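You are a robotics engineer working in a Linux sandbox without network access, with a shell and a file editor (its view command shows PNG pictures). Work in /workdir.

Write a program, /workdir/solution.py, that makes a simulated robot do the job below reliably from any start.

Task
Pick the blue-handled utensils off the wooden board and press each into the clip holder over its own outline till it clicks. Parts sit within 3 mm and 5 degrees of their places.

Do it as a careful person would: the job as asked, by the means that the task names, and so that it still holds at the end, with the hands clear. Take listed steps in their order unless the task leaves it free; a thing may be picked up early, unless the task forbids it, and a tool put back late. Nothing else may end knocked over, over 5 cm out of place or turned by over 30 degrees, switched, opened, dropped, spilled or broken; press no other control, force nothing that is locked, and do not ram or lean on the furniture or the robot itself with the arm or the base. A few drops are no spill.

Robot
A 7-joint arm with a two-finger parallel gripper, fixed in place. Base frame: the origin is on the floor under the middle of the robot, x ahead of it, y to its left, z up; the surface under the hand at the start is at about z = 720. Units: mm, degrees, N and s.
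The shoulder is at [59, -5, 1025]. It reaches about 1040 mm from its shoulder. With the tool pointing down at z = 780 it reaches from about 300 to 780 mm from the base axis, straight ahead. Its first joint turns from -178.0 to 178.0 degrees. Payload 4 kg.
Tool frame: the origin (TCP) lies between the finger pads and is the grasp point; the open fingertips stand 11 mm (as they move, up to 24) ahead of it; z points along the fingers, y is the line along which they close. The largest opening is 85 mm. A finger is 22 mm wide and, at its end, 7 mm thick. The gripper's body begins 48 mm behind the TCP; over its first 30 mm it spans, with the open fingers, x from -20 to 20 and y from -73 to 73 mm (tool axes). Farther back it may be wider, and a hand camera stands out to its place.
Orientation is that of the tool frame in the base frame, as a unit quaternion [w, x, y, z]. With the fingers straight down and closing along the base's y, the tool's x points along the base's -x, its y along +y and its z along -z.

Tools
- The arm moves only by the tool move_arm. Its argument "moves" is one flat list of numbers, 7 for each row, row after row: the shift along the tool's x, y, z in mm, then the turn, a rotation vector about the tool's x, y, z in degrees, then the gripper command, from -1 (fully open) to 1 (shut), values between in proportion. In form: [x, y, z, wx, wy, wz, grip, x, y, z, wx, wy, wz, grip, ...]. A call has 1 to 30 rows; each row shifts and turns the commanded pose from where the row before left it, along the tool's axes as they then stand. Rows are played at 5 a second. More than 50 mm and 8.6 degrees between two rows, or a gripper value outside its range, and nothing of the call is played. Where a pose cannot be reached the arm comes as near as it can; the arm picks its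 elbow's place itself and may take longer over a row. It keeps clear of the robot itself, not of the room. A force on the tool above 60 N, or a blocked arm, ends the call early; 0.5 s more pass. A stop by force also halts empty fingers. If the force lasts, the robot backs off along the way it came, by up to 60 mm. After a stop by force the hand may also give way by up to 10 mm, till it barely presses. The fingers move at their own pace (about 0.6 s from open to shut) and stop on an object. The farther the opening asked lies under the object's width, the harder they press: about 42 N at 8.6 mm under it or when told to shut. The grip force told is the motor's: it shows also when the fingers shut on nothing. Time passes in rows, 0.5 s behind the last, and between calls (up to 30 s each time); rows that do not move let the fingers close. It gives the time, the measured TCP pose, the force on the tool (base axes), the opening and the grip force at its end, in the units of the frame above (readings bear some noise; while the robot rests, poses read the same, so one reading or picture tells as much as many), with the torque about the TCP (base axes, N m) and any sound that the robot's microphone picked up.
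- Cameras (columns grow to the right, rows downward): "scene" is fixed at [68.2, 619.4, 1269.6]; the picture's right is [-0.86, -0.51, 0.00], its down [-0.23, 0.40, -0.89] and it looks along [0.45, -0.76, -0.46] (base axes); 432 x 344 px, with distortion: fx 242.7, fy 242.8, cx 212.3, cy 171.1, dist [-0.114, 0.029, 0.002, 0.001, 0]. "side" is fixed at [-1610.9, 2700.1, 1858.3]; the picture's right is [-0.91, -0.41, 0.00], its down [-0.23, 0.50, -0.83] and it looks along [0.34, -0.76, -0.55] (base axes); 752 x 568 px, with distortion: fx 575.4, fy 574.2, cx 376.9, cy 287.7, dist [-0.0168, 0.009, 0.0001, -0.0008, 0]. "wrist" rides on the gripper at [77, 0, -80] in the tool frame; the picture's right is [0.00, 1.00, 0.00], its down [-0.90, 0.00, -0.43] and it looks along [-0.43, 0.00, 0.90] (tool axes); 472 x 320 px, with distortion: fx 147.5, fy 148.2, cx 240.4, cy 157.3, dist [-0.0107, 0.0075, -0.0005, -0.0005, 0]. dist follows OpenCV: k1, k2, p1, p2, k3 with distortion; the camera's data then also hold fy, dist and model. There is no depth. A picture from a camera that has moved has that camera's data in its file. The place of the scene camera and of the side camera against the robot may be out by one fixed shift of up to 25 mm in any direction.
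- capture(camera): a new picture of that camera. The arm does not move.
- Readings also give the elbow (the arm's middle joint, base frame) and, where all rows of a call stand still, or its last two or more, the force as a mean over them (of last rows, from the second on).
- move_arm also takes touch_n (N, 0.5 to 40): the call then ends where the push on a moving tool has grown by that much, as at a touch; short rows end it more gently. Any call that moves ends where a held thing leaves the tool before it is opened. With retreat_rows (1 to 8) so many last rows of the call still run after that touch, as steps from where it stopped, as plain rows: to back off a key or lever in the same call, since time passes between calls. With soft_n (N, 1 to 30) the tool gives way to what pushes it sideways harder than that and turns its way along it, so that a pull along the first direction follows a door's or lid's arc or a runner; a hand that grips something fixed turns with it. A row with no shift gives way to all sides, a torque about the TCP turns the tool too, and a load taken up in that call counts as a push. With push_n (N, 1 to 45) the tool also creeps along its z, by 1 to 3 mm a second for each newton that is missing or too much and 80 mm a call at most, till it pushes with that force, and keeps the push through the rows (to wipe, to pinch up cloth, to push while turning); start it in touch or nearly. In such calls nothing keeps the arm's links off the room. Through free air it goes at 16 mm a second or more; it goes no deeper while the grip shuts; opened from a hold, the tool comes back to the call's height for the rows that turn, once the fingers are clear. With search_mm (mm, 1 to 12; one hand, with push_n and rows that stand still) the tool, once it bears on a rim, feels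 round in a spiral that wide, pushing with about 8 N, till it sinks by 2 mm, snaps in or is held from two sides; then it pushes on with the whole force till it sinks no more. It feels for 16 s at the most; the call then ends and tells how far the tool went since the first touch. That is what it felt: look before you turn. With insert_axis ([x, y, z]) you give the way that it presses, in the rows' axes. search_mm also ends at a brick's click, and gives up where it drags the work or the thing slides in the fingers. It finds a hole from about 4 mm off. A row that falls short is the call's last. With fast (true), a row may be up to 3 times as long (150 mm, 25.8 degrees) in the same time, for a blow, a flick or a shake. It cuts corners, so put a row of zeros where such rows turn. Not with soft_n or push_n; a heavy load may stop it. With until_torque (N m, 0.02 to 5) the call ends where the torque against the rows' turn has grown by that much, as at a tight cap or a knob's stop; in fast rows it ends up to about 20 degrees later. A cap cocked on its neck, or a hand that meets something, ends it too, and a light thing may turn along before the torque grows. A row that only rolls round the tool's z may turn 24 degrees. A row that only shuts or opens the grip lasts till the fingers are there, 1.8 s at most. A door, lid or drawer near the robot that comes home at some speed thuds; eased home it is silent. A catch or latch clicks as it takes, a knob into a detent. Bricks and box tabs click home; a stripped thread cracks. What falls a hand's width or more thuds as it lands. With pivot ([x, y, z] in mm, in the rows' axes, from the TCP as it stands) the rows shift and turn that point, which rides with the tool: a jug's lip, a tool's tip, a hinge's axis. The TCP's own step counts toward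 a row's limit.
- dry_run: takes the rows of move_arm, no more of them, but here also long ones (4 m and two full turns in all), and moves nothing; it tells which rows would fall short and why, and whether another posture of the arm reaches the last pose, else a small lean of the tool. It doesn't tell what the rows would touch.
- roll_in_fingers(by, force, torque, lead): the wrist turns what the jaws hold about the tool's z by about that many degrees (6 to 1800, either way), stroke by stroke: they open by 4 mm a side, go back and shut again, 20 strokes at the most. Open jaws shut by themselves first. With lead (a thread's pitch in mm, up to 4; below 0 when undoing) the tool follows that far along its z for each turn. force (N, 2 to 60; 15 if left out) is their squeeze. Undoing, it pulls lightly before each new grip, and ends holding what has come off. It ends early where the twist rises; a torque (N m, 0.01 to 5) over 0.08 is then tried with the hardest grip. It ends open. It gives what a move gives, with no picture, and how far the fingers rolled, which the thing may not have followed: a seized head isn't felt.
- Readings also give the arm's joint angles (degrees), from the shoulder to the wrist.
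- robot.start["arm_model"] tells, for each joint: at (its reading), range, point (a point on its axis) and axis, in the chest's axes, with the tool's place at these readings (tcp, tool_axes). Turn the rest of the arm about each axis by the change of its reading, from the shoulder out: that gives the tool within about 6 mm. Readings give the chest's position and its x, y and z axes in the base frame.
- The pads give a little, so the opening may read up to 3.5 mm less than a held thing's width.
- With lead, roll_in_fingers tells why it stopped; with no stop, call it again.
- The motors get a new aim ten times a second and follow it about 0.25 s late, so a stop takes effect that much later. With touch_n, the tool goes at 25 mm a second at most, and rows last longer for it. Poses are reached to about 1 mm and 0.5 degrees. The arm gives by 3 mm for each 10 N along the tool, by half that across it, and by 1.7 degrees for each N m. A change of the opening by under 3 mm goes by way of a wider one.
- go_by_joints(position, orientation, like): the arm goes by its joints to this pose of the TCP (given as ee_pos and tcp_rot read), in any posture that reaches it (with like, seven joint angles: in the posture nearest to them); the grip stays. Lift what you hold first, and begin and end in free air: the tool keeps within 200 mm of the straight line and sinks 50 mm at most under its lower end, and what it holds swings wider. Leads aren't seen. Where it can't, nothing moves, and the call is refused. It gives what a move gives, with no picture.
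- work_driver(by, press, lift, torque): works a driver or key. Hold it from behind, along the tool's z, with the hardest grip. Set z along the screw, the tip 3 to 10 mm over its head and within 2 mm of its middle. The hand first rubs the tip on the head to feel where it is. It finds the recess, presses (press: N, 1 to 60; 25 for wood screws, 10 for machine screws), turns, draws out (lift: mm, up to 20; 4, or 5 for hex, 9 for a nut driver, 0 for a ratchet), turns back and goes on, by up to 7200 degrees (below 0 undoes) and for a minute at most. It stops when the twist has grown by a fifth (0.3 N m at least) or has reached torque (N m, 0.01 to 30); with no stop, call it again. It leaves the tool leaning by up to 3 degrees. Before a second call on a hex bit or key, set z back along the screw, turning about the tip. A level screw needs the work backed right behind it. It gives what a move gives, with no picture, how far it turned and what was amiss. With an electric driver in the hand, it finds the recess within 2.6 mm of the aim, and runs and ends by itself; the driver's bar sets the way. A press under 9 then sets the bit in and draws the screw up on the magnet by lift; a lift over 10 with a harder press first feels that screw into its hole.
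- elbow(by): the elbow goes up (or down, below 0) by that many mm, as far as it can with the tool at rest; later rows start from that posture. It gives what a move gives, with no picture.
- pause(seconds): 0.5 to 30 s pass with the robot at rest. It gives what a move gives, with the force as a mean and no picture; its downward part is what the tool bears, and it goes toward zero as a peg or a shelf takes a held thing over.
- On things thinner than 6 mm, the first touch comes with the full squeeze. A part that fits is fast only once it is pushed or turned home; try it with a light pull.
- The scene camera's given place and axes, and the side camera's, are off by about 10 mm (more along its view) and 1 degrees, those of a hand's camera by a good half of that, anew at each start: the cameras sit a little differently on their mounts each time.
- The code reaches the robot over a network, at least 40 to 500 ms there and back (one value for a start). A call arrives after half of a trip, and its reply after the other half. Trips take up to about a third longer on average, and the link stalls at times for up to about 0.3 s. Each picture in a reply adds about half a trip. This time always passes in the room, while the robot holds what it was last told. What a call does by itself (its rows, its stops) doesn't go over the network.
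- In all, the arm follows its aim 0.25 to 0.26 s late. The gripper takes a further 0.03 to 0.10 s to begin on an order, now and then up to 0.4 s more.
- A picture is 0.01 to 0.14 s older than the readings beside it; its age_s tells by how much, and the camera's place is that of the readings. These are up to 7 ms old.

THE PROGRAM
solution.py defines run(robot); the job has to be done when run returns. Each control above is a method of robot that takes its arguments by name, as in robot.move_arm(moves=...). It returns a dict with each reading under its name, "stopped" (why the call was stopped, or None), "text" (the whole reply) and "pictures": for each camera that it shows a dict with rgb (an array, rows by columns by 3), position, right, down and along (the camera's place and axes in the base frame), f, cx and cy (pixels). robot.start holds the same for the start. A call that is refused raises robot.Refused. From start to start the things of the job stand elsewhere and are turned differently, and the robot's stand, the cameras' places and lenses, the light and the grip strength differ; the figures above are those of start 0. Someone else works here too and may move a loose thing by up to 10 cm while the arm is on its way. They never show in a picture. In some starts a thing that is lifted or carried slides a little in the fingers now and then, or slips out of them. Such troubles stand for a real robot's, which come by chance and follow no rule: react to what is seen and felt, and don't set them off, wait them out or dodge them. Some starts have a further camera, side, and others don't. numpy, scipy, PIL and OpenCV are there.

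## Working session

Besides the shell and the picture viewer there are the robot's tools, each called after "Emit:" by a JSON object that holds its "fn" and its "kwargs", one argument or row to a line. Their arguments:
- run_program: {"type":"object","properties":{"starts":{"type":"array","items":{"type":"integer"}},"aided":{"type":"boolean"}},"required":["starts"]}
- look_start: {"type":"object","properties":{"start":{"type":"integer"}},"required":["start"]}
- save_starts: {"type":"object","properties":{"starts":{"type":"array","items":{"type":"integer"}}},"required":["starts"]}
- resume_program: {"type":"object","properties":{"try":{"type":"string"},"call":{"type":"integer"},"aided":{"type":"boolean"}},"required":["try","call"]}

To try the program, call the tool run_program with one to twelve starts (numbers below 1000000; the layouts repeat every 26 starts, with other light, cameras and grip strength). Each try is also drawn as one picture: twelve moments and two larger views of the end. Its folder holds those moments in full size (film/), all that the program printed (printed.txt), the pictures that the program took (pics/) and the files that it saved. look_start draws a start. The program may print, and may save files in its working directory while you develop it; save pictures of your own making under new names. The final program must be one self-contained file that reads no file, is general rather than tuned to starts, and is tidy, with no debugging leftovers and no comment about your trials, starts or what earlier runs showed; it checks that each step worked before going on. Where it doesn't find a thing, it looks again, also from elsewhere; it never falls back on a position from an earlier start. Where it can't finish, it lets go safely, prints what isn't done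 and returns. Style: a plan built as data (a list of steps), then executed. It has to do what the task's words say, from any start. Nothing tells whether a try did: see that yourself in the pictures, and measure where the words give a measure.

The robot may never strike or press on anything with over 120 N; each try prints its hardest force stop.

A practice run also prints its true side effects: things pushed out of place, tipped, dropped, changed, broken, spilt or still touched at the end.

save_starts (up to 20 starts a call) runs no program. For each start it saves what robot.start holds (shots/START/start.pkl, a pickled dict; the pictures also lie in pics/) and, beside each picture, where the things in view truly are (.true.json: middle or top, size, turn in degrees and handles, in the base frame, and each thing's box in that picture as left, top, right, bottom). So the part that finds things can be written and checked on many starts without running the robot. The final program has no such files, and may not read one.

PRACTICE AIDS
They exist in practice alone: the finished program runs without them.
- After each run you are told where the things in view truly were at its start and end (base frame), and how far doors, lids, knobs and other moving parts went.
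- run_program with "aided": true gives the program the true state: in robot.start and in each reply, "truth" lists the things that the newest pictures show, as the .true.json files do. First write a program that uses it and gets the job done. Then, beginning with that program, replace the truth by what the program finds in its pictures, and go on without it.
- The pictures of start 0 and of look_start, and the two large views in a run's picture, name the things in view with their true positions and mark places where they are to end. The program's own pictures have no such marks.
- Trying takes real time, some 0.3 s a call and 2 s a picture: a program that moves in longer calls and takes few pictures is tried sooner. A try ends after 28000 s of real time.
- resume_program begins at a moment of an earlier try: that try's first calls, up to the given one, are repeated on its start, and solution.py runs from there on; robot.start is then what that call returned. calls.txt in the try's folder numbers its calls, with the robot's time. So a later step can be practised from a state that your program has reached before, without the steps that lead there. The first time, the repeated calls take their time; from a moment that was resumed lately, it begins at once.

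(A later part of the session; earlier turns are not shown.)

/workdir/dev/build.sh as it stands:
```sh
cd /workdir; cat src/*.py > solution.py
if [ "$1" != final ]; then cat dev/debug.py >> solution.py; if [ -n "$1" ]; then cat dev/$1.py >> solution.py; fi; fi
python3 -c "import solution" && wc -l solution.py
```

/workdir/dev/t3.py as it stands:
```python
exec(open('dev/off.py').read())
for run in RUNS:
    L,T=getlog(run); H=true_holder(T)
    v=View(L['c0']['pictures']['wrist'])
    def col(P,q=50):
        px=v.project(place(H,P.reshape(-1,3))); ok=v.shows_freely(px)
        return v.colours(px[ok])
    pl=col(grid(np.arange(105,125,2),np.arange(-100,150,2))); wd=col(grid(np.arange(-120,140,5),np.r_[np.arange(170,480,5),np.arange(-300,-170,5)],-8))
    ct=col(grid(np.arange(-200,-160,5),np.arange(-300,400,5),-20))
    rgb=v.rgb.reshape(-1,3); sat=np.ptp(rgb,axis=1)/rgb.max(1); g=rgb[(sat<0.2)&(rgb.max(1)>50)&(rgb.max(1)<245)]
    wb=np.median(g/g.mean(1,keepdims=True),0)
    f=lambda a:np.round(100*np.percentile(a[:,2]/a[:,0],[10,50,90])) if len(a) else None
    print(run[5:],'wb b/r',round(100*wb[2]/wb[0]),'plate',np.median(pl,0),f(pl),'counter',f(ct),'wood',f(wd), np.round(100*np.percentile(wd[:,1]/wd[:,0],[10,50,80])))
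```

```bash
cd /workdir && cat src/i_job*
```

```text
# ---------------------------------------------------------------- the job

HOLDER_VIEWS = [shift(10, 0, 280),
                shift(-40, -20, 130) @ turn(z=60) @ turn(y=15),
                shift(-30, 40, 120) @ turn(x=-28),
                shift(-30, -40, 120) @ turn(x=25),
                shift(-40, 20, 130) @ turn(z=-60) @ turn(y=15),
                shift(0, 0, 115)]


class Sweep(NamedTuple):
    """A way to look over the board."""
    lanes: tuple        # two pairs of x and the hand's pitch
    stops: int          # pictures in each lane
    inset: float        # from the board's ends
    height: float
    margin: float       # of counter round the board that is searched too


SWEEPS = [Sweep(((-150, 0), (0, -20)), 4, 110, 180, 190), Sweep(((-230, 0), (-40, -12)), 5, 45, 160, 260)]


def squared(held):
    """How the pads turn a handle: into the middle between them, with two of its sides flat on them."""
    along = unit(held[:3, 0] * (1, 0, 1))
    pose = shift(*held[:3, 3] * (1, 0, 1))
    pose[:3, :3] = np.transpose([along, (0, 1, 0), np.cross(along, (0, 1, 0))])
    return min((pose @ turn(x=roll) for roll in (0, 90, 180, 270)),
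               key=lambda option: np.linalg.norm(difference(held, option)[3:]))


def as_gripped(utensil, hand, width):
    """The utensil's pose in the tool frame; the width that the fingers find tells whether it is on its side."""
    if width < HANDLE[1] + HANDLE[2]:
        return squared(inverse(hand) @ unrolled(utensil) @ turn(x=ON_ITS_SIDE))
    if on_its_side(utensil) and abs(hand[2, 1]) < 0.15:
        utensil = unrolled(utensil)
    return inverse(hand) @ utensil


class Job:
    def __init__(self, robot):
        self.robot = robot
        self.arm = Arm(robot)
        self.site = Site()
        self.mount = np.eye(4)      # correction of the wrist camera's given place
        self.sweeps = cycle(SWEEPS)
        self.surveyed = False
        self.checked = False        # nothing has been touched since the clips were last looked at
        self.setbacks = 0           # failures since the hand was last known to be free
        self.kind = None            # what is in the hand,
        self.held = None            # its pose in the tool frame
        self.origin = None          # and the hand's pose when it was taken up

    # ---- looking and moving

    def look(self):
        screens = [place(self.arm.pose, part) for part in hand_parts(self.arm.width)[:5]]
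        return View(self.robot.capture(camera="wrist")["pictures"]["wrist"], self.mount, screens)

    def look_from(self, pose):
        self.arm.move(pose, rest=2)
        return self.look()

    def look_round(self, poses):
        """Pictures from these poses, with the fingers open and out of the way."""
        self.travel(poses[0])
        self.arm.grip(FULL_OPENING)
        return [self.look()] + [self.look_from(pose) for pose in poses[1:]]

    def inland(self, pose):
        """A pose near this one, leaning to neither side, where the hand can turn with a utensil in it."""
        room = self.site.board_half - (0, 170)
        point = np.clip(place(inverse(self.site.board), pose[:3, 3])[:2], -room, (-30, room[1]))
        return moved_to(unrolled(pose) @ FINGERS_DOWN, [*place(self.site.board, [*point, 0])[:2], pose[2, 3]])

    def travel(self, goal):
        """Go up, over and down to a pose; large turns are made away from the board's ends."""
        arm = self.arm
        first, last = (raised(pose, self.site.travel_height) for pose in (arm.aim, goal))
        angle, way = arm.turn_needed(goal, self.site.board[:3, 3]), []
        if abs(angle) > 25:
            start, end = self.inland(first), self.inland(last)
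            lean = difference(start, turn(z=-angle) @ end)[3:]
            for part in np.linspace(0, 1, int(abs(angle) / 32) + 2):
                way.append(arm.within_reach(moved_to(turn(z=angle * part) @ start @ turn(*lean * part),
                                                     start[:3, 3] + part * (end[:3, 3] - start[:3, 3]))))
        arm.move(first, *way, last, goal, rest=2)

    def untwist(self):
        """Bring a twisted arm into its upright posture, high over the holder."""
        arm = self.arm
        if arm.twisted():
            above = self.holder_views(self.site.holder)[0]
            try:
                self.travel(above)
            except Trouble:
                arm.try_move(raised(arm.aim, above[2, 3]))
            arm.swing_to(above)

    # ---- getting to know the workplace

    def sight_holder(self):
        """Rough pose of the holder, from where the hand is, from the scene camera or from a look round."""
        def views():
            yield self.look()
            yield View(self.robot.capture(camera="scene")["pictures"]["scene"])
            for azimuth in (0, -40, 40):
                self.arm.swing_to(turn(z=azimuth) @ shift(450, 0, PLATE_HEIGHT + 280) @ FINGERS_DOWN)
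                yield self.look()

        for view in views():
            holder, score = spot_holder(view, (0, 0), 1000)
            if score > 0.45:
                return holder
        raise Trouble("the holder is not in sight")

    def holder_views(self, holder):
        return [self.arm.within_reach(holder @ pose @ FINGERS_DOWN) for pose in HOLDER_VIEWS]

    def find_holder(self):
        site, arm = self.site, self.arm
        holder = self.sight_holder()
        arm.swing_to(self.holder_views(holder)[0])
        views = [self.look_from(arm.aim)]
        holder, score = spot_holder(views[0], holder[:2, 3], 400)
        if score < 0.45:
            raise Trouble("the holder is not where it seemed to be")
        views += [self.look_from(pose) for pose in self.holder_views(holder)[1:]]
        site.holder, self.mount = fit_holder(views, holder, self.mount)
        site.slots = read_outlines(views[-1:], site.holder)
        site.board, site.board_half = find_board(views, site.holder)

    def survey(self):
        """Look over the board and note where each utensil that isn't seated lies."""
        site, arm = self.site, self.arm
        sweep = next(self.sweeps)
        ys = np.linspace(-1, 1, sweep.stops) * (site.board_half[1] - sweep.inset)
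        poses = [arm.within_reach(site.board @ shift(x, y, sweep.height) @ turn(y=pitch) @ FINGERS_DOWN)
                 for (x, pitch), row in zip(sweep.lanes, (ys[::-1], ys)) for y in row]
        views = self.look_round([pose for pose in poses
                                 if clear_of(place(pose, hand_points(FULL_OPENING)), site.obstacles(), 15)])
        site.board, site.board_half = find_board(views, site.holder)
        site.walls = find_walls(views, site.board, site.board_half)
        handles = find_handles(views, site.board, site.board_half + sweep.margin, site.loose_blue)
        kinds = site.unseated()
        readings = [[read_head(views, handle, kind) for handle in handles] for kind in kinds]
        evidence = np.array([[reading[0] for reading in row] for row in readings]).reshape(len(kinds), len(handles))
        site.loose = {kinds[row]: site.likely_pose(kinds[row], readings[row][column][1])
                      for row, column in zip(*linear_sum_assignment(-evidence))}
        site.clutter = find_clutter(views, site.board, site.board_half, site.holder, site.loose.values())
        self.surveyed = True

    def inspect(self, kind):
        """Look closely where the utensil was last seen; True if it lies there as it was thought to."""
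        site = self.site
        expected = site.loose[kind]
        views = self.look_round(plan_close_look(site, self.arm, expected))
        area = moved_to(site.board, [*expected[:2, 3], site.board[2, 3]])
        handles = find_handles(views, area, (180, 180), site.loose_blue)
        for handle in sorted(handles, key=lambda pose: np.linalg.norm(pose[:3, 3] - expected[:3, 3])):
            readings = {other: read_head(views, handle, other) for other in site.unseated()}
            seen = max(readings, key=lambda other: readings[other][0])
            evidence, pose = readings[seen]
            there = np.linalg.norm(pose[:2, 3] - expected[:2, 3]) < 25
            if seen == kind and evidence > 0.3:
                site.loose[kind] = site.likely_pose(kind, pose)
                return there and abs(wrap(heading(pose) - heading(expected))) < 25
            if there and evidence > 0.6 and seen in site.loose:
                site.loose[seen], site.loose[kind] = pose, site.loose[seen]
                return False
        raise Trouble("it is not where it was last seen")

    # ---- handling one utensil

    def grips_handle(self):
        return 14 < self.arm.width < 28

    def check_hold(self):
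        """Measure how the utensil lies in the fingers."""
        if not self.grips_handle():
            raise Trouble("the handle is not between the fingers")
        tool = self.arm.pose
        pose, share, _ = fit_handle([self.look()], tool @ self.held, (15, 1, 3, 0.1, 8, 1), (20, 10, 5, 3, 2))
        if share < 0.4:
            raise Trouble("the handle does not show between the fingers")
        self.held = inverse(tool) @ pose
        if abs(self.held[2, 1]) < 0.15:
            self.held = squared(self.held)

    def pick(self, kind):
        site, arm = self.site, self.arm
        if kind not in site.loose:
            raise Trouble("it is not in sight")
        if not any(self.inspect(kind) for _ in range(4)):
            raise Trouble("it could not be made out")
        grasp, arm.opening = plan_grasp(site, arm, kind)
        self.travel(grasp @ shift(z=-HOVER))
        arm.settle_at(grasp @ shift(z=-HOVER))
        now, share, _ = fit_handle([self.look()], site.loose[kind], (10, 10, 0.7, 0.1, 0.7, 10))
        if share < 0.5 or np.abs(difference(site.loose[kind], now)).max() > 5:
            raise Trouble("it has been moved")
        if not arm.try_move(grasp, touch_n=4, step=4, rest=2) and difference(arm.pose, grasp)[2] > 6:
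            raise Trouble("the fingers met something beside the handle")
        arm.grip(0)
        if not self.grips_handle():
            arm.grip(36)
            raise Trouble("the fingers did not shut on the handle")
        self.kind, self.origin = kind, arm.pose
        self.held = as_gripped(site.loose[kind], arm.pose, arm.width)
        arm.move(shift(z=25) @ arm.aim, step=15, rest=2)
        self.check_hold()
        del site.loose[kind]

    def can_seat(self):
        """Whether the handle lies so in the fingers that the hand can take it into its clip."""
        home = self.site.seat(self.kind) @ inverse(self.held)
        return (abs(home[2, 1]) < 0.1 and lean_of(home) < 25
                and clear_of(place(home, hand_points(36)), self.site.obstacles(), 2)
                and self.arm.reaches(raised(home, self.site.travel_height)))

    def let_go(self, opening=32):
        arm = self.arm
        arm.grip(opening)
        self.kind = self.held = None
        arm.try_move(*(arm.aim @ shift(z=-back) for back in (4, 8, 12, 16, 20, HOVER)), step=15, rest=2)

    def lower_and_let_go(self, lying):
        """Lower the utensil till it touches, let go, and note how it lies."""
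        arm = self.arm
        arm.try_move(moved_to(arm.aim, [*arm.aim[:2, 3], self.site.board[2, 3]]), touch_n=3, step=3)
        arm.move(shift(z=1 + 2 * abs(arm.aim[2, 1])) @ arm.aim)
        self.site.loose[self.kind] = moved_to(lying, (arm.pose @ self.held)[:3, 3])
        self.let_go(max(arm.width, 2 * HANDLE[2]) + 5)

    def set_down(self):
        """Lay the held utensil on a free part of the board, or else back where it lay."""
        hand = plan_set_down(self.site, self.arm, self.kind, self.held)
        if hand is None:
            hand = self.origin
        self.travel(shift(z=20) @ hand)
        self.lower_and_let_go(levelled(hand @ self.held) @ turn(x=180 * overturned(hand @ self.held)))

    def turn_over(self):
        """Lay an upside-down utensil right way up; False if this grasp or the room doesn't allow it."""
        arm = self.arm
        plan = plan_turn_over(self.site, arm, self.kind, self.held)
        if plan is None:
            return False
        swing, lowering = plan
        self.travel(swing[0])
        arm.move(*swing[1:], rest=2)
        arm.try_move(shift(z=-30) @ arm.aim, touch_n=2, step=2)
        offset = shift(z=arm.pose[2, 3] - lowering[0][2, 3])
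        lying = levelled(swing[-1] @ self.held)
        arm.try_move(*(offset @ pose for pose in lowering[1:]), touch_n=15)
        self.lower_and_let_go(lying)
        return True

    def clicked(self):
        return self.arm.heard.rfind("snap") > self.arm.heard.rfind("pop")

    def press(self, home):
        """Press down in small steps, giving way sideways, till the clip has clicked and bears, or bears too much."""
        arm = self.arm
        arm.heard = ""
        if not arm.try_move(shift(z=7) @ home, touch_n=5, step=4, rest=3):
            return
        for _ in range(12):
            if arm.force[2] > (6 if self.clicked() else 18):
                return
            if arm.pose[2, 3] < home[2, 3] - 5 and not self.clicked():
                raise Trouble("its clip is not where it was")
            sideways = np.clip(arm.force[:2] / 5, -1, 1) * (np.abs(arm.force[:2]) > 1.5)
            arm.move(shift(*sideways, -2) @ arm.aim, rest=2)

    def rock(self):
        """Roll the pressed handle a little either way, since the clip takes it only when it is upright."""
        pressed = self.arm.aim @ self.held
        for roll in (7, 14, 21, 0, -7, -14, -21):
            if not self.clicked():
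                self.arm.try_move(pressed @ turn(x=roll) @ inverse(self.held), touch_n=15, rest=2)

    def press_in(self):
        """Line the handle up with its clip and press it in; False if it must be taken up anew first."""
        arm, seat = self.arm, self.site.seat(self.kind)
        silent = 0
        for _ in range(3):
            self.travel(shift(z=APPROACH) @ seat @ inverse(self.held))
            self.check_hold()
            if not self.can_seat():
                return False
            home = seat @ inverse(self.held)
            arm.settle_at(shift(z=APPROACH) @ home)
            self.press(home)
            if not self.clicked() and arm.pose[2, 3] < home[2, 3] + 2:
                self.rock()
                silent += 1
            if self.clicked():
                return True
            if silent == 2:         # it goes right down and doesn't click, so it is upside down
                self.held = self.held @ turn(x=180)
                return False
        if self.kind in RIBBED:
            self.held = self.held @ turn(x=ON_ITS_SIDE / 2)
        raise Trouble("it did not click")

    def sits_in_clip(self, views, kind):
        top = grid(np.arange(-46, 47, 2), (-5, 0, 5), HANDLE[2])
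        return np.nanmean(plan_view(views, self.site.seat(kind), top, lambda view: is_blue(view.rgb))) > 0.75

    def stow(self, kind):
        """Pick up one utensil, set it right as need be, and click it into its clip."""
        if kind in self.site.seated:
            return
        self.checked = False
        self.untwist()
        if not self.surveyed:
            self.survey()
        for other in self.site.covering(kind):
            self.pick(other)
            self.set_down()
        for _ in range(6):
            if self.site.must_wait(kind):
                return
            self.pick(kind)
            if self.can_seat() and self.press_in():
                self.let_go()
                if not (self.clicked() and self.sits_in_clip([self.look()], kind)):
                    raise Trouble("it does not sit in its clip")
                self.site.seated.add(kind)
                return
            if not (overturned(self.arm.pose @ self.held) and self.turn_over()):
                self.set_down()
        raise Trouble("it could not be taken up so that it fits its clip")

    # ---- ending

    def check_clips(self):
        """Look at all the clips once more."""
        site, arm = self.site, self.arm
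        if self.checked:
            return
        views = self.look_round([arm.within_reach(site.holder @ shift(-50, y, 150) @ FINGERS_DOWN) for y in (-60, 60)])
        site.seated = {kind for kind in site.seated if self.sits_in_clip(views, kind)}
        self.checked, self.surveyed = True, False

    def withdraw(self):
        self.arm.move(raised(self.arm.aim, self.site.travel_height + 100), rest=2)

    def recover(self):
        """Lay down what is in the hand, lift the hand clear, and see whether the holder has shifted."""
        site, holding = self.site, self.kind and self.grips_handle()
        if holding and self.setbacks < 4:
            if self.setbacks > 1:
                self.untwist()
            self.set_down()
        elif holding:
            self.lower_and_let_go(levelled(self.arm.pose @ self.held))
        elif self.kind or self.arm.opening < FULL_OPENING:
            self.let_go()
        self.setbacks, self.surveyed = 0, False
        if site.board is not None:
            self.untwist()
            site.holder = refit_holder(self.look_round(self.holder_views(site.holder)), site.holder, self.mount)


# ---------------------------------------------------------------- the plan

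@dataclass
class Step:
    name: str
    action: Callable
    arguments: tuple = ()
    tries: int = 3
    needed: bool = False        # nothing more can be done without it


ORDER = ["whisk", "basting brush", "portion scoop", "lemon reamer", "meat mallet"]      # inner clips first
ROUND = [*(Step(f"seat the {kind}", Job.stow, (kind,), tries=5) for kind in ORDER),
         Step("check the clips", Job.check_clips)]
PLAN = [Step("find the holder", Job.find_holder, needed=True), *ROUND * 3, Step("withdraw", Job.withdraw, tries=5)]


def carry_out(job, step):
    for _ in range(step.tries):
        try:
            if job.setbacks:
                job.recover()
            step.action(job, *step.arguments)
            return True
        except (Trouble, job.robot.Refused) as trouble:
            print(f"{step.name}: {trouble}")
            job.setbacks += 1
    return False


def run(robot):
    job = Job(robot)
    for step in PLAN:
        if not carry_out(job, step) and step.needed:
            break
    missing = [kind for kind in ORDER if kind not in job.site.seated]
    print("Not seated: " + ", ".join(missing) if missing else "All five utensils sit in their clips.")
```

```bash
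cd /workdir && cat runs/030_start56/printed.txt | head -40; cat runs/030_start56/dbg.txt | cut -c1-170 | head -230; cat dev/debug.py; cat tmp/j.py
```

```text
PREPARED portion scoop 180 127
PREPARED whisk 4 207
prep a pose is out of reach
prep the arm stopped on its way (stopped in row 9: the arm was blocked (upper arm on something outside); the commanded pose is now the measured one)
prep the arm stopped on its way (stopped in row 10: the arm was blocked (upper arm on something outside); the commanded pose is now the measured one)
PREPARED meat mallet 2 332
seat the portion scoop: it is not where it was last seen
{'lemon reamer', 'meat mallet', 'portion scoop', 'basting brush', 'whisk'}
[18] survey {'mallet': '(51,-206,3 h-178 p1 r0)', 'reamer': '(-7,-358,-3 h0 p6 r0)', 'whisk': '(67,310,5 h-177 p4 r0)', 'brush': '(47,458,0 h178 p-1 r-0)', 'scoop': '(-57
[24] inspect basting brush True (46,457,2 h178 p-1 r0) 5s
   grasp [20.5  0.  15.6 -0.  16.   0. ] 36 4s
[33] held [-14.2   0.  -21.8  -0.  -15.4  -0. ] share 0.91 w 22.2 err [3.4 0.1 0.5] [38.0, 209.0, 17.0] 0
[36] held [-16.9   0.  -25.   -0.  -13.9  -0. ] share 0.82 w 22.2 err [ 0.1 -0.  -3.7] [38.0, 209.0, 17.0] 0
   [46] stop: None  [587.4 104.5 782.7] F [-1.8  1.3  4.5] M [0.0, 0.31, -0.02] w 22.2 
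   [47] stop: None snap [586.7 105.  781.5] F [-3.3  0.9  8. ] M [-0.06, 0.36, -0.06] w 22.2 
[47] pressed True [-0.7 -0.3 -2.3  0.3  0.5  0.1] F [-2.4  0.3  8.1]
[50] sits basting brush True
[55] inspect lemon reamer True (-7,-358,-5 h1 p5 r0) 2s
   grasp [  0.    8.9  16.8 -28.    0.    0. ] 36 2s
[64] held [ -3.4  -0.7 -22.5  28.   -3.   -0.4] share 0.6 w 23.5 err [-1.3 -2.9 -2.5] [42.0, 184.0, 42.0] 6
   [67] stop: stopped in row 10: the force on the tool changed by as much   [644.6 254.5 763.6] F [-0.7  0.  -0.1] M [-0.02, -0.15, 0.01] w 23.5 
[70] set down (19,189,67 h179 p0 r152) 1s
[75] inspect lemon reamer True (21,220,6 h-178 p5 r0) 3s
   grasp [-0.   0.  16.5 -0.  -0.   0. ] 36 0s
[84] held [ -0.8   0.  -15.3   0.   -5.1  -0. ] share 0.87 w 21.9 err [ 0.2  0.6 -0. ] [42.0, 184.0, 42.0] 5
[87] held [ -1.7   0.  -16.   -0.   -3.7  -0. ] share 1.02 w 21.9 err [ 0.1  0.3 -1.7] [42.0, 184.0, 42.0] 1
   [94] stop: None  [568.6 -15.7 782.4] F [-3.5  1.9  6.6] M [0.08, -0.14, -0.04] w 21.9 
   [95] stop: None snap [567.3 -15.1 779.1] F [-0.7  0.9  3.6] M [0.01, 0.31, -0.03] w 21.9 
   [96] stop: None  [567.2 -15.1 779. ] F [-2.1  1.7  6.9] M [0.03, 0.35, -0.02] w 21.9 
[96] pressed True [-0.8  0.7 -0.6  0.3  0.5 -0. ] F [-1.9  1.1  8. ]
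[99] sits lemon reamer True
[104] inspect portion scoop True (-56,381,5 h3 p3 r180) 2s
   grasp [-44.5  -0.   11.5  -0.  -44.   -0. ] 36 0s
[113] held [  22.8    0.   -38.4 -168.7   -0.    62.9] share 0.98 w 22.1 err [ 0.1  0.1 -6.2] [48.0, 199.0, 28.0] 4
   [117] stop: stopped in row 11: the force on the tool changed by as much   [652.2 267.6 905.6] F [ 1.1 -0.2  0.4] M [0.0, -0.09, 0.02] w 22.1 
   [119] stop: stopped in row 11: the force on the tool changed by as much   [521.9 264.4 763.4] F [-0.3 -0.2 -0.3] M [0.04, -0.01, -0.02] w 22.1 
[122] turn over True (-102,220,72 h-180 p0 r-180) 2s
[127] inspect portion scoop False (-71,220,2 h-0 p-1 r-0) 2s
PREPARED portion scoop 180
[132] inspect whisk True (66,310,5 h-177 p3 r180) 3s
   grasp [-29.7   0.   14.8  -0.    8.    0. ] 36 10s
[141] held [  30.3    0.   -12.3 -179.8    0.    -9.1] share 0.9 w 22.0 err [ 1.  -0.3  1.1] [42.0, 228.0, 42.0] 1
[141] turn over False (96,311,43 h-177 p-8 r-180) 0s
   [144] stop: stopped in row 9: the force on the tool changed by as much a  [537.8 366.7 758.8] F [ 0.3 -0.7 -0.1] M [-0.03, 0.07, -0.01] w 22.0 
[147] set down (-84,323,65 h-0 p-3 r180) 1s
[152] inspect whisk True (-57,322,5 h-0 p3 r180) 3s
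   grasp [-44.5   0.   11.2  -0.  -44.   -0. ] 36 0s
   [157] stop: stopped in row 14: the force on the tool changed by as much   [521.9 368.2 756.1] F [ 1.  -0.5  0.1] M [-0.01, 0.01, 0.0] w 35.6 
[160] held [  24.     0.   -40.  -169.1   -0.    61.8] share 0.97 w 21.9 err [ 0.2 -0.5 -1.9] [42.0, 228.0, 42.0] 4
[160] turn over False (-103,324,43 h-1 p44 r-180) 2s
   [162] stop: stopped in row 9: the force on the tool changed by as much a  [521.6 368.7 757.1] F [-0.3  0.1  0.4] M [-0.02, 0.0, 0.0] w 21.9 
[165] set down (-134,324,50 h-1 p44 r-180) 2s
[170] inspect whisk True (-58,324,5 h-1 p3 r180) 2s
   grasp [-45.1   0.   11.8  -0.  -44.   -0. ] 36 0s
[179] held [  23.7    0.   -40.  -168.8   -0.    62.5] share 0.96 w 22.1 err [ 0.1  0.7 -1.3] [42.0, 228.0, 42.0] 4
[179] turn over False (-104,323,42 h-1 p44 r-180) 1s
   [181] stop: stopped in row 9: the force on the tool changed by as much a  [521.4 367.3 757. ] F [-0.4  1.   0.2] M [-0.01, 0.01, -0.01] w 22.1 
[184] set down (-135,322,51 h-1 p44 r-180) 2s
[189] inspect whisk True (-59,322,5 h-0 p3 r180) 3s
   grasp [-44.5   0.   11.2  -0.  -44.   -0. ] 36 0s
[197] held [  22.9    0.   -39.3 -168.8   -0.    62.6] share 0.97 w 22.2 err [-0.  -0.6 -1.4] [42.0, 228.0, 42.0] 3
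[197] turn over False (-104,322,41 h-0 p44 r-180) 2s
   [199] stop: stopped in row 9: the force on the tool changed by as much a  [521.2 367.  757. ] F [-0.1  0.1  0.8] M [0.02, 0.01, -0.04] w 22.2 
[202] set down (-134,322,50 h-0 p44 r-180) 2s
[207] inspect whisk True (-60,323,5 h-0 p4 r180) 2s
PREPARED whisk 4
[212] inspect meat mallet True (50,-207,4 h-178 p1 r180) 1s
   grasp [-33.1  -0.   15.9  -0.   -4.   -0. ] 36 4s
[220] held [  32.2    0.   -20.4 -179.9   -0.     5.9] share 0.97 w 22.0 err [1.4 1.  2.1] [44.0, 208.0, 28.0] 1
[220] turn over False (85,-205,45 h-178 p4 r180) 0s
   [223] stop: stopped in row 9: the force on the tool changed by as much a  [ 552.5 -173.7  759.5] F [ 1.1  0.4 -0.3] M [-0.02, 0.17, 0.01] w 22.0 
[226] set down (-79,-218,65 h-0 p7 r-180) 1s
[231] inspect meat mallet True (-39,-218,4 h-1 p1 r180) 2s
   grasp [-44.8  -1.3  14.7   4.  -40.   -0. ] 36 0s
[240] held [  21.8    0.   -42.9 -167.2   -0.    66.8] share 0.97 w 22.0 err [ 0.4  0.8 -0.7] [44.0, 208.0, 28.0] 4
   [242] stop: stopped in row 9: the force on the tool changed by as much a  [ 542.8 -174.2  759.4] F [-0.6 -0.7  0.8] M [-0.05, -0.16, 0.03] w 22.0 
[245] set down (-112,-221,55 h-2 p40 r-175) 2s
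[260] holder again [625.   45.  739.3] 0.1 mount [ 1.8  0.  16.3  0.2  0.3  0.5]
[281] survey {'mallet': '(-40,-216,4 h1 p1 r180)', 'whisk': '(-60,323,5 h-0 p4 r180)', 'scoop': '(-72,220,2 h-0 p-0 r-0)'} walls ['(33,-378,-19 h-90 p0 r0)'] board (35,89
[286] inspect meat mallet True (-39,-216,5 h0 p1 r180) 1s
   grasp [-44.8  -1.3  14.5   4.  -40.   -0. ] 36 0s
   [287] stop: stopped in row 9: the arm was blocked (upper arm on somethin  [ 519.  -179.8  840.4] F [ 0.2  0.2 -1.1] M [0.01, -0.03, -0.02] w 36.5 
[304] holder again [624.9  45.1 739.3] 0.1 mount [ 1.8  0.  16.3  0.2  0.3  0.5]
[321] survey {'mallet': '(-40,-217,3 h0 p1 r180)', 'whisk': '(-60,323,5 h-1 p4 r180)', 'scoop': '(-72,220,2 h0 p-0 r0)'} walls ['(36,-382,-19 h-90 p0 r0)'] board (36,89,-
[326] inspect meat mallet True (-39,-217,4 h0 p1 r180) 2s
   grasp [-44.2  -1.2  13.9   4.  -40.   -0. ] 36 0s
   [327] stop: stopped in row 10: the arm was blocked (upper arm on somethi  [ 513.4 -173.2  833.4] F [-0.2  0.3  0.3] M [-0.03, -0.01, 0.04] w 36.5 
[332] inspect meat mallet True (-39,-216,4 h0 p1 r180) 2s
PREPARED meat mallet 2
[345] holder again [625.1  44.9 739.3] 0.1 mount [ 1.8  0.  16.3  0.2  0.3  0.5]
[366] survey {'mallet': '(-40,-216,4 h1 p2 r0)', 'whisk': '(-60,323,5 h-0 p4 r0)', 'scoop': '(-72,220,1 h0 p-0 r0)'} walls ['(34,-381,-19 h-90 p0 r0)'] board (34,90,-7 h-
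[371] inspect whisk True (-60,323,5 h-0 p3 r0) 2s
   grasp [ 0.   0.  16.5 -0.   0.   0. ] 36 0s
[380] held [  0.8   0.  -16.5   0.   -2.6  -0. ] share 1.07 w 22.0 err [ 0.1 -0.4 -1.4] [42.0, 228.0, 42.0] 4
[382] held [  1.1   0.  -16.8  -0.   -2.2  -0. ] share 0.91 w 22.0 err [ 0.8  0.6 -1.4] [42.0, 228.0, 42.0] 1
   [391] stop: None snap [564.9  44.9 779.8] F [1.3 1.9 3.1] M [0.07, 0.22, -0.02] w 22.0 
   [392] stop: None  [564.9  44.9 779.8] F [1.2 0.4 7.8] M [0.05, 0.22, -0.05] w 22.0 
[392] pressed True [ 0.1  0.2 -0.8  0.1  0.5  0.1] F [1.  0.7 7.5]
[395] sits whisk True
[400] inspect portion scoop True (-71,220,2 h0 p0 r0) 2s
   grasp [ 0.   0.  16.5 -0.  -0.   0. ] 36 0s
[409] held [ -1.7   0.  -18.2  -0.    0.5   0. ] share 1.06 w 22.1 err [ 0.5 -0.2 -5.9] [48.0, 199.0, 28.0] 180
[411] held [ -1.7   0.  -18.6  -0.    1.2   0. ] share 1.03 w 22.1 err [ 0.5 -0.4 -7.4] [48.0, 199.0, 28.0] 179
   [419] stop: None  [567.  165.5 781.7] F [-2.1 -0.9  6.8] M [-0.05, 0.3, 0.02] w 22.1 
   [420] stop: None  [567.  165.5 781.6] F [-1.6 -1.1  7.7] M [-0.08, 0.32, 0.01] w 22.1 
   [421] stop: None  [567.  165.5 781.6] F [-1.2 -1.1 11.5] M [-0.07, 0.2, -0.02] w 22.1 
   [422] stop: None  [567.  165.5 781.6] F [-3.7 -2.7 15.5] M [-0.09, 0.19, -0.01] w 22.1 
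   [423] stop: None  [567.  165.5 781.5] F [-4.3 -0.7 18.7] M [-0.09, 0.21, 0.01] w 22.1 
   [424] stop: None  [567.1 162.4 780.9] F [-3.2 -2.3 17.7] M [-0.16, -0.02, 0.06] w 22.5 
   [425] stop: None  [567.3 160.6 780.3] F [-3.5 -1.7 18.1] M [-0.08, 0.09, -0.09] w 22.5 
   [426] stop: None  [567.2 158.7 779.8] F [-2.  0. 19.] M [-0.03, 0.06, -0.04] w 22.7 
   [427] stop: None  [567.5 165.3 778.1] F [-1.8  0.1 12.1] M [0.06, 0.04, 0.01] w 22.1 
   [428] stop: None  [567.3 167.1 778.3] F [-0.9 -1.8 13.7] M [0.05, 0.13, 0.0] w 22.1 
   [429] stop: None  [567.7 169.  778.9] F [-3.4 -3.7 13.7] M [-0.02, 0.05, -0.02] w 22.1 
   [430] stop: None  [567.7 170.7 778.6] F [-1.4 -2.5 16.5] M [-0.01, 0.17, 0.06] w 22.1 
[432] held [ -2.    0.  -14.8   0.    3.2   0. ] share 1.05 w 22.1 err [ 0.7 -0.2 -8. ] [48.0, 199.0, 28.0] 179
   [442] stop: None  [565.8 165.5 777.4] F [-1.9 -0.7  7. ] M [-0.09, 0.28, -0.02] w 22.1 
   [443] stop: None  [565.8 165.5 777.3] F [-1.6 -2.4  9.7] M [-0.1, 0.23, 0.0] w 22.1 
   [444] stop: None  [565.8 165.5 777.3] F [-2.6 -1.6 13.4] M [-0.1, 0.22, -0.01] w 22.1 
   [445] stop: None  [565.8 165.5 777.2] F [-2.1 -0.8 15.7] M [-0.11, 0.21, -0.02] w 22.1 
   [446] stop: None  [565.9 165.5 777.1] F [-4.9 -1.6 21.1] M [-0.1, 0.15, -0.03] w 22.1 
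   [447] stop: None  [566.  163.4 776.9] F [-3.  -2.4 20.9] M [-0.16, 0.02, -0.09] w 22.1 
   [448] stop: None  [566.3 161.6 776.6] F [-1.8 -1.5 20.2] M [-0.1, 0.04, -0.12] w 22.2 
   [449] stop: None  [566.8 160.4 776. ] F [ 0.  -0.3 19.9] M [-0.09, 0.0, -0.1] w 21.9 
   [450] stop: None  [566.9 165.6 774. ] F [-0.5 -1.7 13.4] M [0.05, 0.07, 0.01] w 21.8 
   [451] stop: None  [567.  166.9 774.1] F [-0.8 -2.6 16.1] M [0.06, -0.03, 0.05] w 22.0 
   [452] stop: None  [566.7 168.  774.4] F [-1.1 -2.7 17.4] M [0.03, -0.19, -0.01] w 22.0 
   [453] stop: None  [566.9 169.2 774.8] F [-0.5 -4.1 18.4] M [-0.02, -0.11, 0.0] w 22.0 
[453] pressed False [  1.1  -1.9  -2.9 158.9  -0.2   1.2] F [ 0.1 -3.9 18.2]
[453] turn over False (-58,124,36 h1 p4 r159) 0s
   [455] stop: stopped in row 10: the force on the tool changed by as much   [566.  288.4 757.1] F [ 0.  -0.1 -0.4] M [-0.03, -0.03, 0.02] w 22.0 
[458] set down (-59,238,63 h90 p7 r180) 0s
[463] inspect meat mallet True (-40,-216,4 h0 p1 r-0) 1s
   grasp [-0.   0.  16.5 -0.  -0.  -0. ] 36 0s
[472] held [ -1.7   0.  -17.9   0.   -0.6  -0. ] share 1.01 w 21.9 err [ 0.2 -0.4 -0.8] [44.0, 208.0, 28.0] 1
[474] held [ -1.7   0.  -18.3   0.   -0.2  -0. ] share 0.9 w 21.9 err [ 0.5 -0.3 -1.8] [44.0, 208.0, 28.0] 1
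   [484] stop: None snap [566.9 -75.1 781.4] F [-2.3  2.8  5.3] M [0.01, 0.33, -0.01] w 21.9 
[484] pressed True [-0.2  1.1 -0.7  0.   0.   0.1] F [-2.2  2.   6. ]
[487] sits meat mallet True
[492] sits meat mallet True
[492] sits basting brush True
[492] sits lemon reamer True
[492] sits whisk True
[509] survey {'scoop': '(-58,244,3 h92 p-2 r180)'} walls ['(36,-383,-19 h-90 p0 r0)'] board (36,90,-7 h-0 p0 r0) [174. 408.] 8s
[514] inspect portion scoop True (-58,244,2 h91 p-1 r180) 2s
   grasp [-45.9   0.   14.9  -0.  -44.   -0. ] 36 0s
[522] held [  19.1    0.   -42.9 -167.9   -0.    64.8] share 0.97 w 22.0 err [-0.8  1.6  3.4] [48.0, 199.0, 28.0] 180
   [525] stop: stopped in row 13: the force on the tool changed by as much   [644.9 310.9 903.4] F [ 0.8 -0.2 -0.2] M [-0.07, -0.04, 0.0] w 22.0 
   [527] stop: stopped in row 14: the force on the tool changed by as much   [551.4 400.  759.4] F [-0.1  0.   1. ] M [-0.19, -0.14, -0.03] w 22.0 
[530] turn over True (-73,357,67 h135 p-0 r-180) 2s
## seat the portion scoop: it is not where it was last seen
[551] holder again [624.6  45.3 739.3] 0.3 mount [ 1.8  0.  16.3  0.2  0.3  0.5]
[572] survey {'scoop': '(-46,330,5 h-45 p4 r-0)'} walls ['(33,-383,-19 h-90 p0 r0)'] board (36,89,-7 h-0 p0 r0) [174.  408.8] 10s
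[577] inspect portion scoop True (-44,328,7 h-45 p4 r-0) 2s
   grasp [ 0.  -0.  16.5 -0.   0.  -0. ] 36 0s
[586] held [ -2.6   0.  -18.3   0.   -3.3  -0. ] share 0.99 w 22.1 err [ 0.1 -0.   5.2] [48.0, 199.0, 28.0] 4
[588] held [ -2.7   0.  -19.1  -0.   -2.4  -0. ] share 0.98 w 22.1 err [-0.2 -0.   4.3] [48.0, 199.0, 28.0] 0
   [597] stop: None snap [567.6 165.1 781.4] F [-0.3 -0.1  6.5] M [-0.02, 0.34, 0.04] w 22.1 
[597] pressed True [ 0.  -0.9 -1.3  0.   0.4 -0.1] F [-0.5 -0.9  6.3]
[600] sits portion scoop True
[605] sits lemon reamer True
[605] sits whisk True
[605] sits meat mallet True
[605] sits portion scoop True
[605] sits basting brush True

# ================= development layer
import pickle, time as _time, traceback as _tb
np.set_printoptions(suppress=True, precision=1, linewidth=200)
_LOG = []; _OUT = []; _T = {}; _print = print
def dbg(*a): _OUT.append(' '.join(str(x) for x in a))
def print(*a): dbg('##', *a); _print(*a)
def _true(kind):
    t = _T.get('blue-handled ' + kind)
    return t
class _Spy:
    def __init__(s, r): s._r = r; s.start = r.start; s.Refused = r.Refused; s.job = None; s.n = 0; s.wall = 999; s.j3 = 0; s.t = 0
    def __getattr__(s, name):
        f = getattr(s._r, name)
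        def g(**k):
            r = f(**k); s.n += 1; s.t = r.get('t', s.t)
            for t in r.get('truth', []) or []: _T[t['name']] = t
            if name == 'capture':
                _LOG.append((s.n, {**{a: b for a, b in s.job.arm.reply.items() if a not in ('pictures', 'truth', 'arm_model')}, **r}))
            else:
                if r.get('stopped') or r.get('heard') or np.linalg.norm(r['contact_force']) > 5 or 'out of reach' in r['text']:
                    dbg(f'   [{s.n}] stop:', str(r.get('stopped'))[:60], r.get('heard', ''), np.array(r['ee_pos']), 'F', np.array(r['contact_force']), 'M', np.round(r['moment'], 2).tolist(), 'w', r['gripper_width'], 'REACH' if 'out of reach' in r['text'] else '')
                s.j3 = max(s.j3, abs(r['joint angles'][2]))
                for w in s.job.site.walls: s.wall = min(s.wall, -place(inverse(w), r['elbow'])[0])
            return r
        return g
def _wrap(cls, name, after):
    f = getattr(cls, name) if cls else globals()[name]
    def g(*a, **k):
        t = _time.process_time(); r = f(*a, **k); after(r, _time.process_time() - t, *a); return r
    setattr(cls, name, g) if cls else globals().__setitem__(name, g)
def _hv(job, p): return difference(job.site.holder, p)
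def _uv(job, p):
    q = inverse(job.site.holder) @ p; return f'({q[0,3]:.0f},{q[1,3]:.0f},{q[2,3]:.0f} h{heading(q):.0f} p{np.degrees(np.arcsin(q[2,0])):.0f} r{roll_of(q):.0f})'
def _held(job): return difference(FINGERS_DOWN, job.held)
_wrap(Job, 'find_holder', lambda r, t, j: dbg(f'[{j.robot.n}] holder', j.site.holder[:3, 3], round(heading(j.site.holder), 1), 'mount', difference(np.eye(4), j.mount), 'board', _uv(j, j.site.board), j.site.board_half, f'{t:.0f}s'))
_wrap(Job, 'survey', lambda r, t, j: dbg(f'[{j.robot.n}] survey', {k.split()[-1]: _uv(j, p) for k, p in j.site.loose.items()}, 'walls', [_uv(j, w) for w in j.site.walls], 'board', _uv(j, j.site.board), j.site.board_half, f'{t:.0f}s'))
_wrap(Job, 'inspect', lambda r, t, j, k: dbg(f'[{j.robot.n}] inspect', k, r, _uv(j, j.site.loose[k]), f'{t:.0f}s'))
_wrap(None, 'plan_grasp', lambda r, t, s, a, k: dbg('   grasp', difference(levelled(s.loose[k]), r[0] @ FINGERS_DOWN), r[1], f'{t:.0f}s'))
def _ch(r, t, j):
    tr = _true(j.kind); U = j.arm.pose @ j.held; e = ''
    if tr and j.robot.start.get('truth'):
        c = place(U, [tr['size'][1] / 2 - 52, 0, 0]); e = ('err', (c - tr['centre']) @ U[:3, :3], tr['size'])
    dbg(f'[{j.robot.n}] held', _held(j), 'share', round(_S[0], 2), 'w', j.arm.width, *e, tr.get('tilt', 0) if tr else '')
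_S = [0, None]
def _fh(r, t, *a): _S[0] = r[1]; _S[1] = difference(a[1], r[0])
_wrap(None, 'fit_handle', _fh)
_wrap(Job, 'check_hold', _ch)
_wrap(Job, 'sits_in_clip', lambda r, t, j, v, k: dbg(f'[{j.robot.n}] sits', k, r))
_wrap(Job, 'press_in', lambda r, t, j: dbg(f'[{j.robot.n}] pressed', r, difference(j.site.seat(j.kind), j.arm.pose @ j.held), 'F', j.arm.force))
_wrap(Job, 'turn_over', lambda r, t, j: dbg(f'[{j.robot.n}] turn over', r, _uv(j, j.arm.pose), f'{t:.0f}s'))
_wrap(Job, 'recover', lambda r, t, j: j.site.holder is not None and dbg(f'[{j.robot.n}] holder again', j.site.holder[:3, 3], round(heading(j.site.holder), 1), 'mount', difference(np.eye(4), j.mount)))
_wrap(Job, 'set_down', lambda r, t, j: dbg(f'[{j.robot.n}] set down', _uv(j, j.arm.pose), f'{t:.0f}s'))
for _s in PLAN: _s.action = getattr(Job, _s.action.__name__)
_init = Job.__init__
def _i(self, robot): robot.job = self; _init(self, robot)
Job.__init__ = _i
_run = run
def run(robot):
    spy = _Spy(robot)
    try: _run(spy)
    except Exception: print(_tb.format_exc())
    dbg('calls', spy.n, 'time', spy.t, 'cpu', round(_time.process_time()), 'max J3', spy.j3, 'elbow-wall', round(spy.wall))
    open('dbg.txt', 'w').write('\n'.join(_OUT) + '\n')
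    pickle.dump((_LOG, spy.job.mount, vars(spy.job.site), {k: v for k, v in robot.start.items() if k != 'pictures'}), open('log.pkl', 'wb'))

def _premark(job):
    if job.robot.start['t'] > 1:
        job.site.seated = set(HEADS); job.check_clips(); job.checked = False; dbg('premarked', job.site.seated)
PLAN.insert(1, Step('premark', _premark))
exec(open('dev/off.py').read())
for run in sys.argv[1:]:
    L,M,site,start=load(run)
    print(run,[np.round(w[:3,3]) for w in site.walls],[round(heading(w)) for w in site.walls])
    for n,r in L.items():
        d=min(-place(inverse(w), r['elbow'])[0] for w in site.walls)
        print(n,np.round(r['joint angles']).astype(int),np.round(r['elbow']).astype(int),np.round(r['ee_pos']).astype(int),round(d))
```

```bash
cd /workdir && ls runs/030_start56 runs/030_start56/film | head -40; python3 tmp/j.py runs/030_start56 | awk '$1>=205 && $1<=335' | cut -c1-120 | awk 'NR%2==0'; grep -n -E "^ *(286|287|288|326|327|328)" runs/030_start56/calls.txt | cut -c1-300
```

```text
runs/030_start56:
calls.txt
dbg.txt
film
film.png
log.pkl
pics
printed.txt
solution.py

runs/030_start56/film:
00_0s.png
01_70s.png
02_99s.png
03_149s.png
04_189s.png
05_273s.png
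06_344s.png
07_475s.png
08_601s.png
09_848s.png
10_991s.png
11_1105s.png
207 [ 35  60  -9  42   8  79 -41] [ 359  204 1240] [590 412 870] 541
212 [  -6   54   32   58  -27   74 -144] [ 404  -46 1267] [ 654 -208  865] 292
220 [  -5   69   31   41  -28   79 -154] [ 451  -36 1172] [ 710 -160  784] 301
231 [-20  44 -12  75  10  61   6] [ 336 -106 1328] [ 610 -130  867] 231
240 [-58  50 -32 126  12 -20  29] [ 222 -272 1299] [ 541 -174  782] 65
252 [ 5 46 -9 74 18 72 42] [ 358   22 1319] [584  25 869] 359
256 [-21  46 -14  81 -16  60  20] [ 338 -114 1320] [594   5 859] 224
260 [ 4 45 -1 76  1 59 -5] [ 353   14 1323] [625  45 854] 351
265 [ 40  32  -1  92   1  56 -41] [ 239  141 1381] [430 314 895] 479
269 [ -5  20   4 113  -2  47   9] [ 203  -18 1418] [432 -48 895] 320
273 [-23  40   3  79  -9  50  30] [ 307 -111 1344] [ 621 -226  891] 226
277 [ 20  36   8  87  -3  46 -12] [ 294   79 1366] [620 134 894] 416
281 [ 48  64  11  30  -2  78 -43] [ 318  273 1210] [612 490 892] 610
286 [-19  48   6  68  -5  65  26] [ 354 -105 1305] [ 615 -216  866] 233
296 [  4  46 -10  74  19  72  40] [ 360   18 1319] [584  26 869] 355
300 [-22  46 -15  81 -16  60  19] [ 334 -117 1322] [594   5 860] 220
304 [ 3 45 -2 76  2 60 -6] [ 358   12 1321] [624  46 854] 349
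309 [ 26  34  -2  85   1  61 -28] [ 272   99 1374] [510 234 914] 436
313 [-19  30   2  92  -1  58  21] [ 260  -73 1390] [ 507 -165  912] 264
317 [ 7 34  5 90 -2 37 -2] [ 292   23 1374] [659  34 912] 360
321 [ 46  56  13  45   2  64 -40] [ 310  245 1260] [659 434 912] 582
326 [-19  47   5  69  -4  64  24] [ 347 -106 1313] [ 610 -216  868] 231
332 [-9 44  7 76 -6 61 18] [ 343  -53 1333] [ 610 -127  867] 285
286:286 573.0 s move_arm
287:287 573.2 s capture
288:288 578.3 s move_arm
326:326 646.8 s move_arm
327:327 647.0 s capture
328:328 652.8 s move_arm
```

```bash
cd /workdir && for r in runs/017_*; do echo $r $(tail -1 $r/dbg.txt); done; cat tmp/t3.py; cat dev/off.py; cat dev/mk6.sh; cat dev/e10.py
```

```text
runs/017_start52 calls 172 time 270.2 cpu 35 max J3 43.5 elbow-wall 233
runs/017_start53 calls 227 time 356.8 cpu 45 max J3 56.9 elbow-wall 308
runs/017_start54 calls 396 time 578.3 cpu 75 max J3 108.4 elbow-wall 150
runs/017_start55 calls 183 time 283.8 cpu 35 max J3 49.5 elbow-wall 216
runs/017_start56 calls 220 time 371.5 cpu 46 max J3 48.9 elbow-wall 297
runs/017_start60 calls 239 time 394.7 cpu 56 max J3 62.1 elbow-wall 288
runs/017_start65 calls 206 time 399.2 cpu 39 max J3 57.1 elbow-wall 322
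runs/017_start67 calls 241 time 412.1 cpu 51 max J3 63.1 elbow-wall 346
exec(open('dev/off.py').read())
class R: pass
def mk(run):
    L,M,site,start=load(run); r=R(); r.start=start; arm=Arm(r); return L,M,site,arm
L,M,site,arm=mk('runs/013_start41')
print(site.loose.keys(), site.seated)
t=time.time(); g,o=plan_grasp(site,arm,'lemon reamer'); print(difference(levelled(site.loose['lemon reamer']),g@FINGERS_DOWN),o,time.time()-t)
for run in ['runs/013_start37','runs/013_start32','runs/013_start39']:
  L,M,site,arm=mk(run)
  site.clutter=site.clutter[(np.abs(place(inverse(site.holder), site.clutter)[:, :2]) > PLATE + 10).any(1)]
  for kind in HEADS:
    site.seated=set(HEADS)-{kind}; site.loose={}
    arm.aim=shift(z=40)@site.seat(kind)@FINGERS_DOWN
    held=shift(z=17)@FINGERS_DOWN@turn(x=180)
    t=time.time(); h=plan_set_down(site,arm,kind,held)
    if h is None: print(kind,'no set down'); continue
    site.loose[kind]=shift(z=-4)@levelled(h@held)@turn(x=180); t1=time.time()
    g,o=plan_grasp(site,arm,kind); t2=time.time(); U=site.loose.pop(kind); held=inverse(g)@U; arm.aim=g
    p=plan_turn_over(site,arm,kind,held); t3=time.time()
    print(kind,difference(site.holder,levelled(U)),difference(levelled(U),g@FINGERS_DOWN),o,'|',p and difference(site.holder,levelled(p[0][-1]@held)),p and difference(site.holder,p[1][-1]@FINGERS_DOWN),np.round([t1-t,t2-t1,t3-t2],1))
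import glob,pickle,time,json,sys,os
exec(''.join(open(f).read() for f in sorted(glob.glob('src/*.py'))))
np.set_printoptions(suppress=True,precision=1,linewidth=200)
RUNS=sorted(glob.glob('runs/00[89]_start*'),key=lambda s:int(s.split('start')[1]))
def getlog(run):
    log,T=pickle.load(open(run+'/log.pkl','rb')); return dict(log),T
def true_holder(T):
    h=T['utensil clip holder']; return shift(h['centre'][0],h['centre'][1],740)@turn(z=h['yaw']+90)

def tool_of(r):
    w,x,y,z=r['tcp_rot']; p=shift(*r['ee_pos']); p[:3,:3]=Rotation.from_quat([x,y,z,w]).as_matrix(); return p
def mkview(r,M=None):
    return View(r['pictures']['wrist'],M,[place(tool_of(r),p) for p in hand_parts(r['gripper_width'])[:5]])
def true_utensil(t,z=None):
    return shift(t['centre'][0],t['centre'][1],t['centre'][2] if z is None else z)@turn(z=t['yaw']+90)@shift(52-t['size'][1]/2)
def big(v,s=2):
    return cv2.resize(np.uint8(np.clip(v.rgb,0,255))[...,::-1],None,fx=s,fy=s,interpolation=cv2.INTER_CUBIC)
def dots(im,px,col,s=2,r=0):
    for p in px.reshape(-1,2): cv2.circle(im,tuple(np.int32(np.round((p+0.5)*s-0.5))),r,col,-1)

def printed_of(H,slots):
    return [place(H@moved_to(sl,[*sl[:2,3],0]),b*(1,1,0)) for k,sl in slots.items() for b in (HANDLE_POINTS,NECKS[k],HEADS[k])]
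SL={k:shift(*s) for k,s in zip(HEADS,SLOTS)}
def load(run):
    LOG,M,S,start=pickle.load(open(run+'/log.pkl','rb')); return dict(LOG),M,Site(**S),start
def showv(vs,fn='tmp/a.png',s=1,nc=3,f=None):
    ims=[]
    for v in vs:
        im=big(v,s)
        if f: f(v,im)
        ims.append(im)
    while len(ims)%nc: ims.append(ims[0]*0)
    cv2.imwrite(fn,np.vstack([np.hstack(ims[i:i+nc]) for i in range(0,len(ims),nc)]))
def truth_pose(t,sign=1):
    k=t['name'][13:]; zc={'portion scoop':-5.5}.get(k,0)
    return shift(*t['centre'])@turn(z=t['yaw']+90)@turn(y=-sign*t.get('tilt',0))@shift(52-t['size'][1]/2,0,-zc)
def inhand(runs):
    for run in runs:
        L,M,site,start=load(run)
        for n,r in L.items():
            if 20<r['gripper_width']<25 and r.get('truth'):
                tool=tool_of(r)
                c=[(np.linalg.norm(difference(tool@shift(z=17)@FINGERS_DOWN,truth_pose(t,s))[:3]),truth_pose(t,s),t) for t in r['truth'] if t['name'].startswith('blue') for s in (1,-1)]
                if c:
                    d,U,t=min(c,key=lambda a:a[0])
                    if d<15: yield run,n,mkview(r,M),tool,U,t
cd /workdir; (echo; echo "BLOB='$(cat dev/site.txt)'"; echo "$1"; cat dev/${2:-e6}_body.py) > dev/e6.py; sh dev/build.sh e6cat: dev/e10.py: No such file or directory
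```

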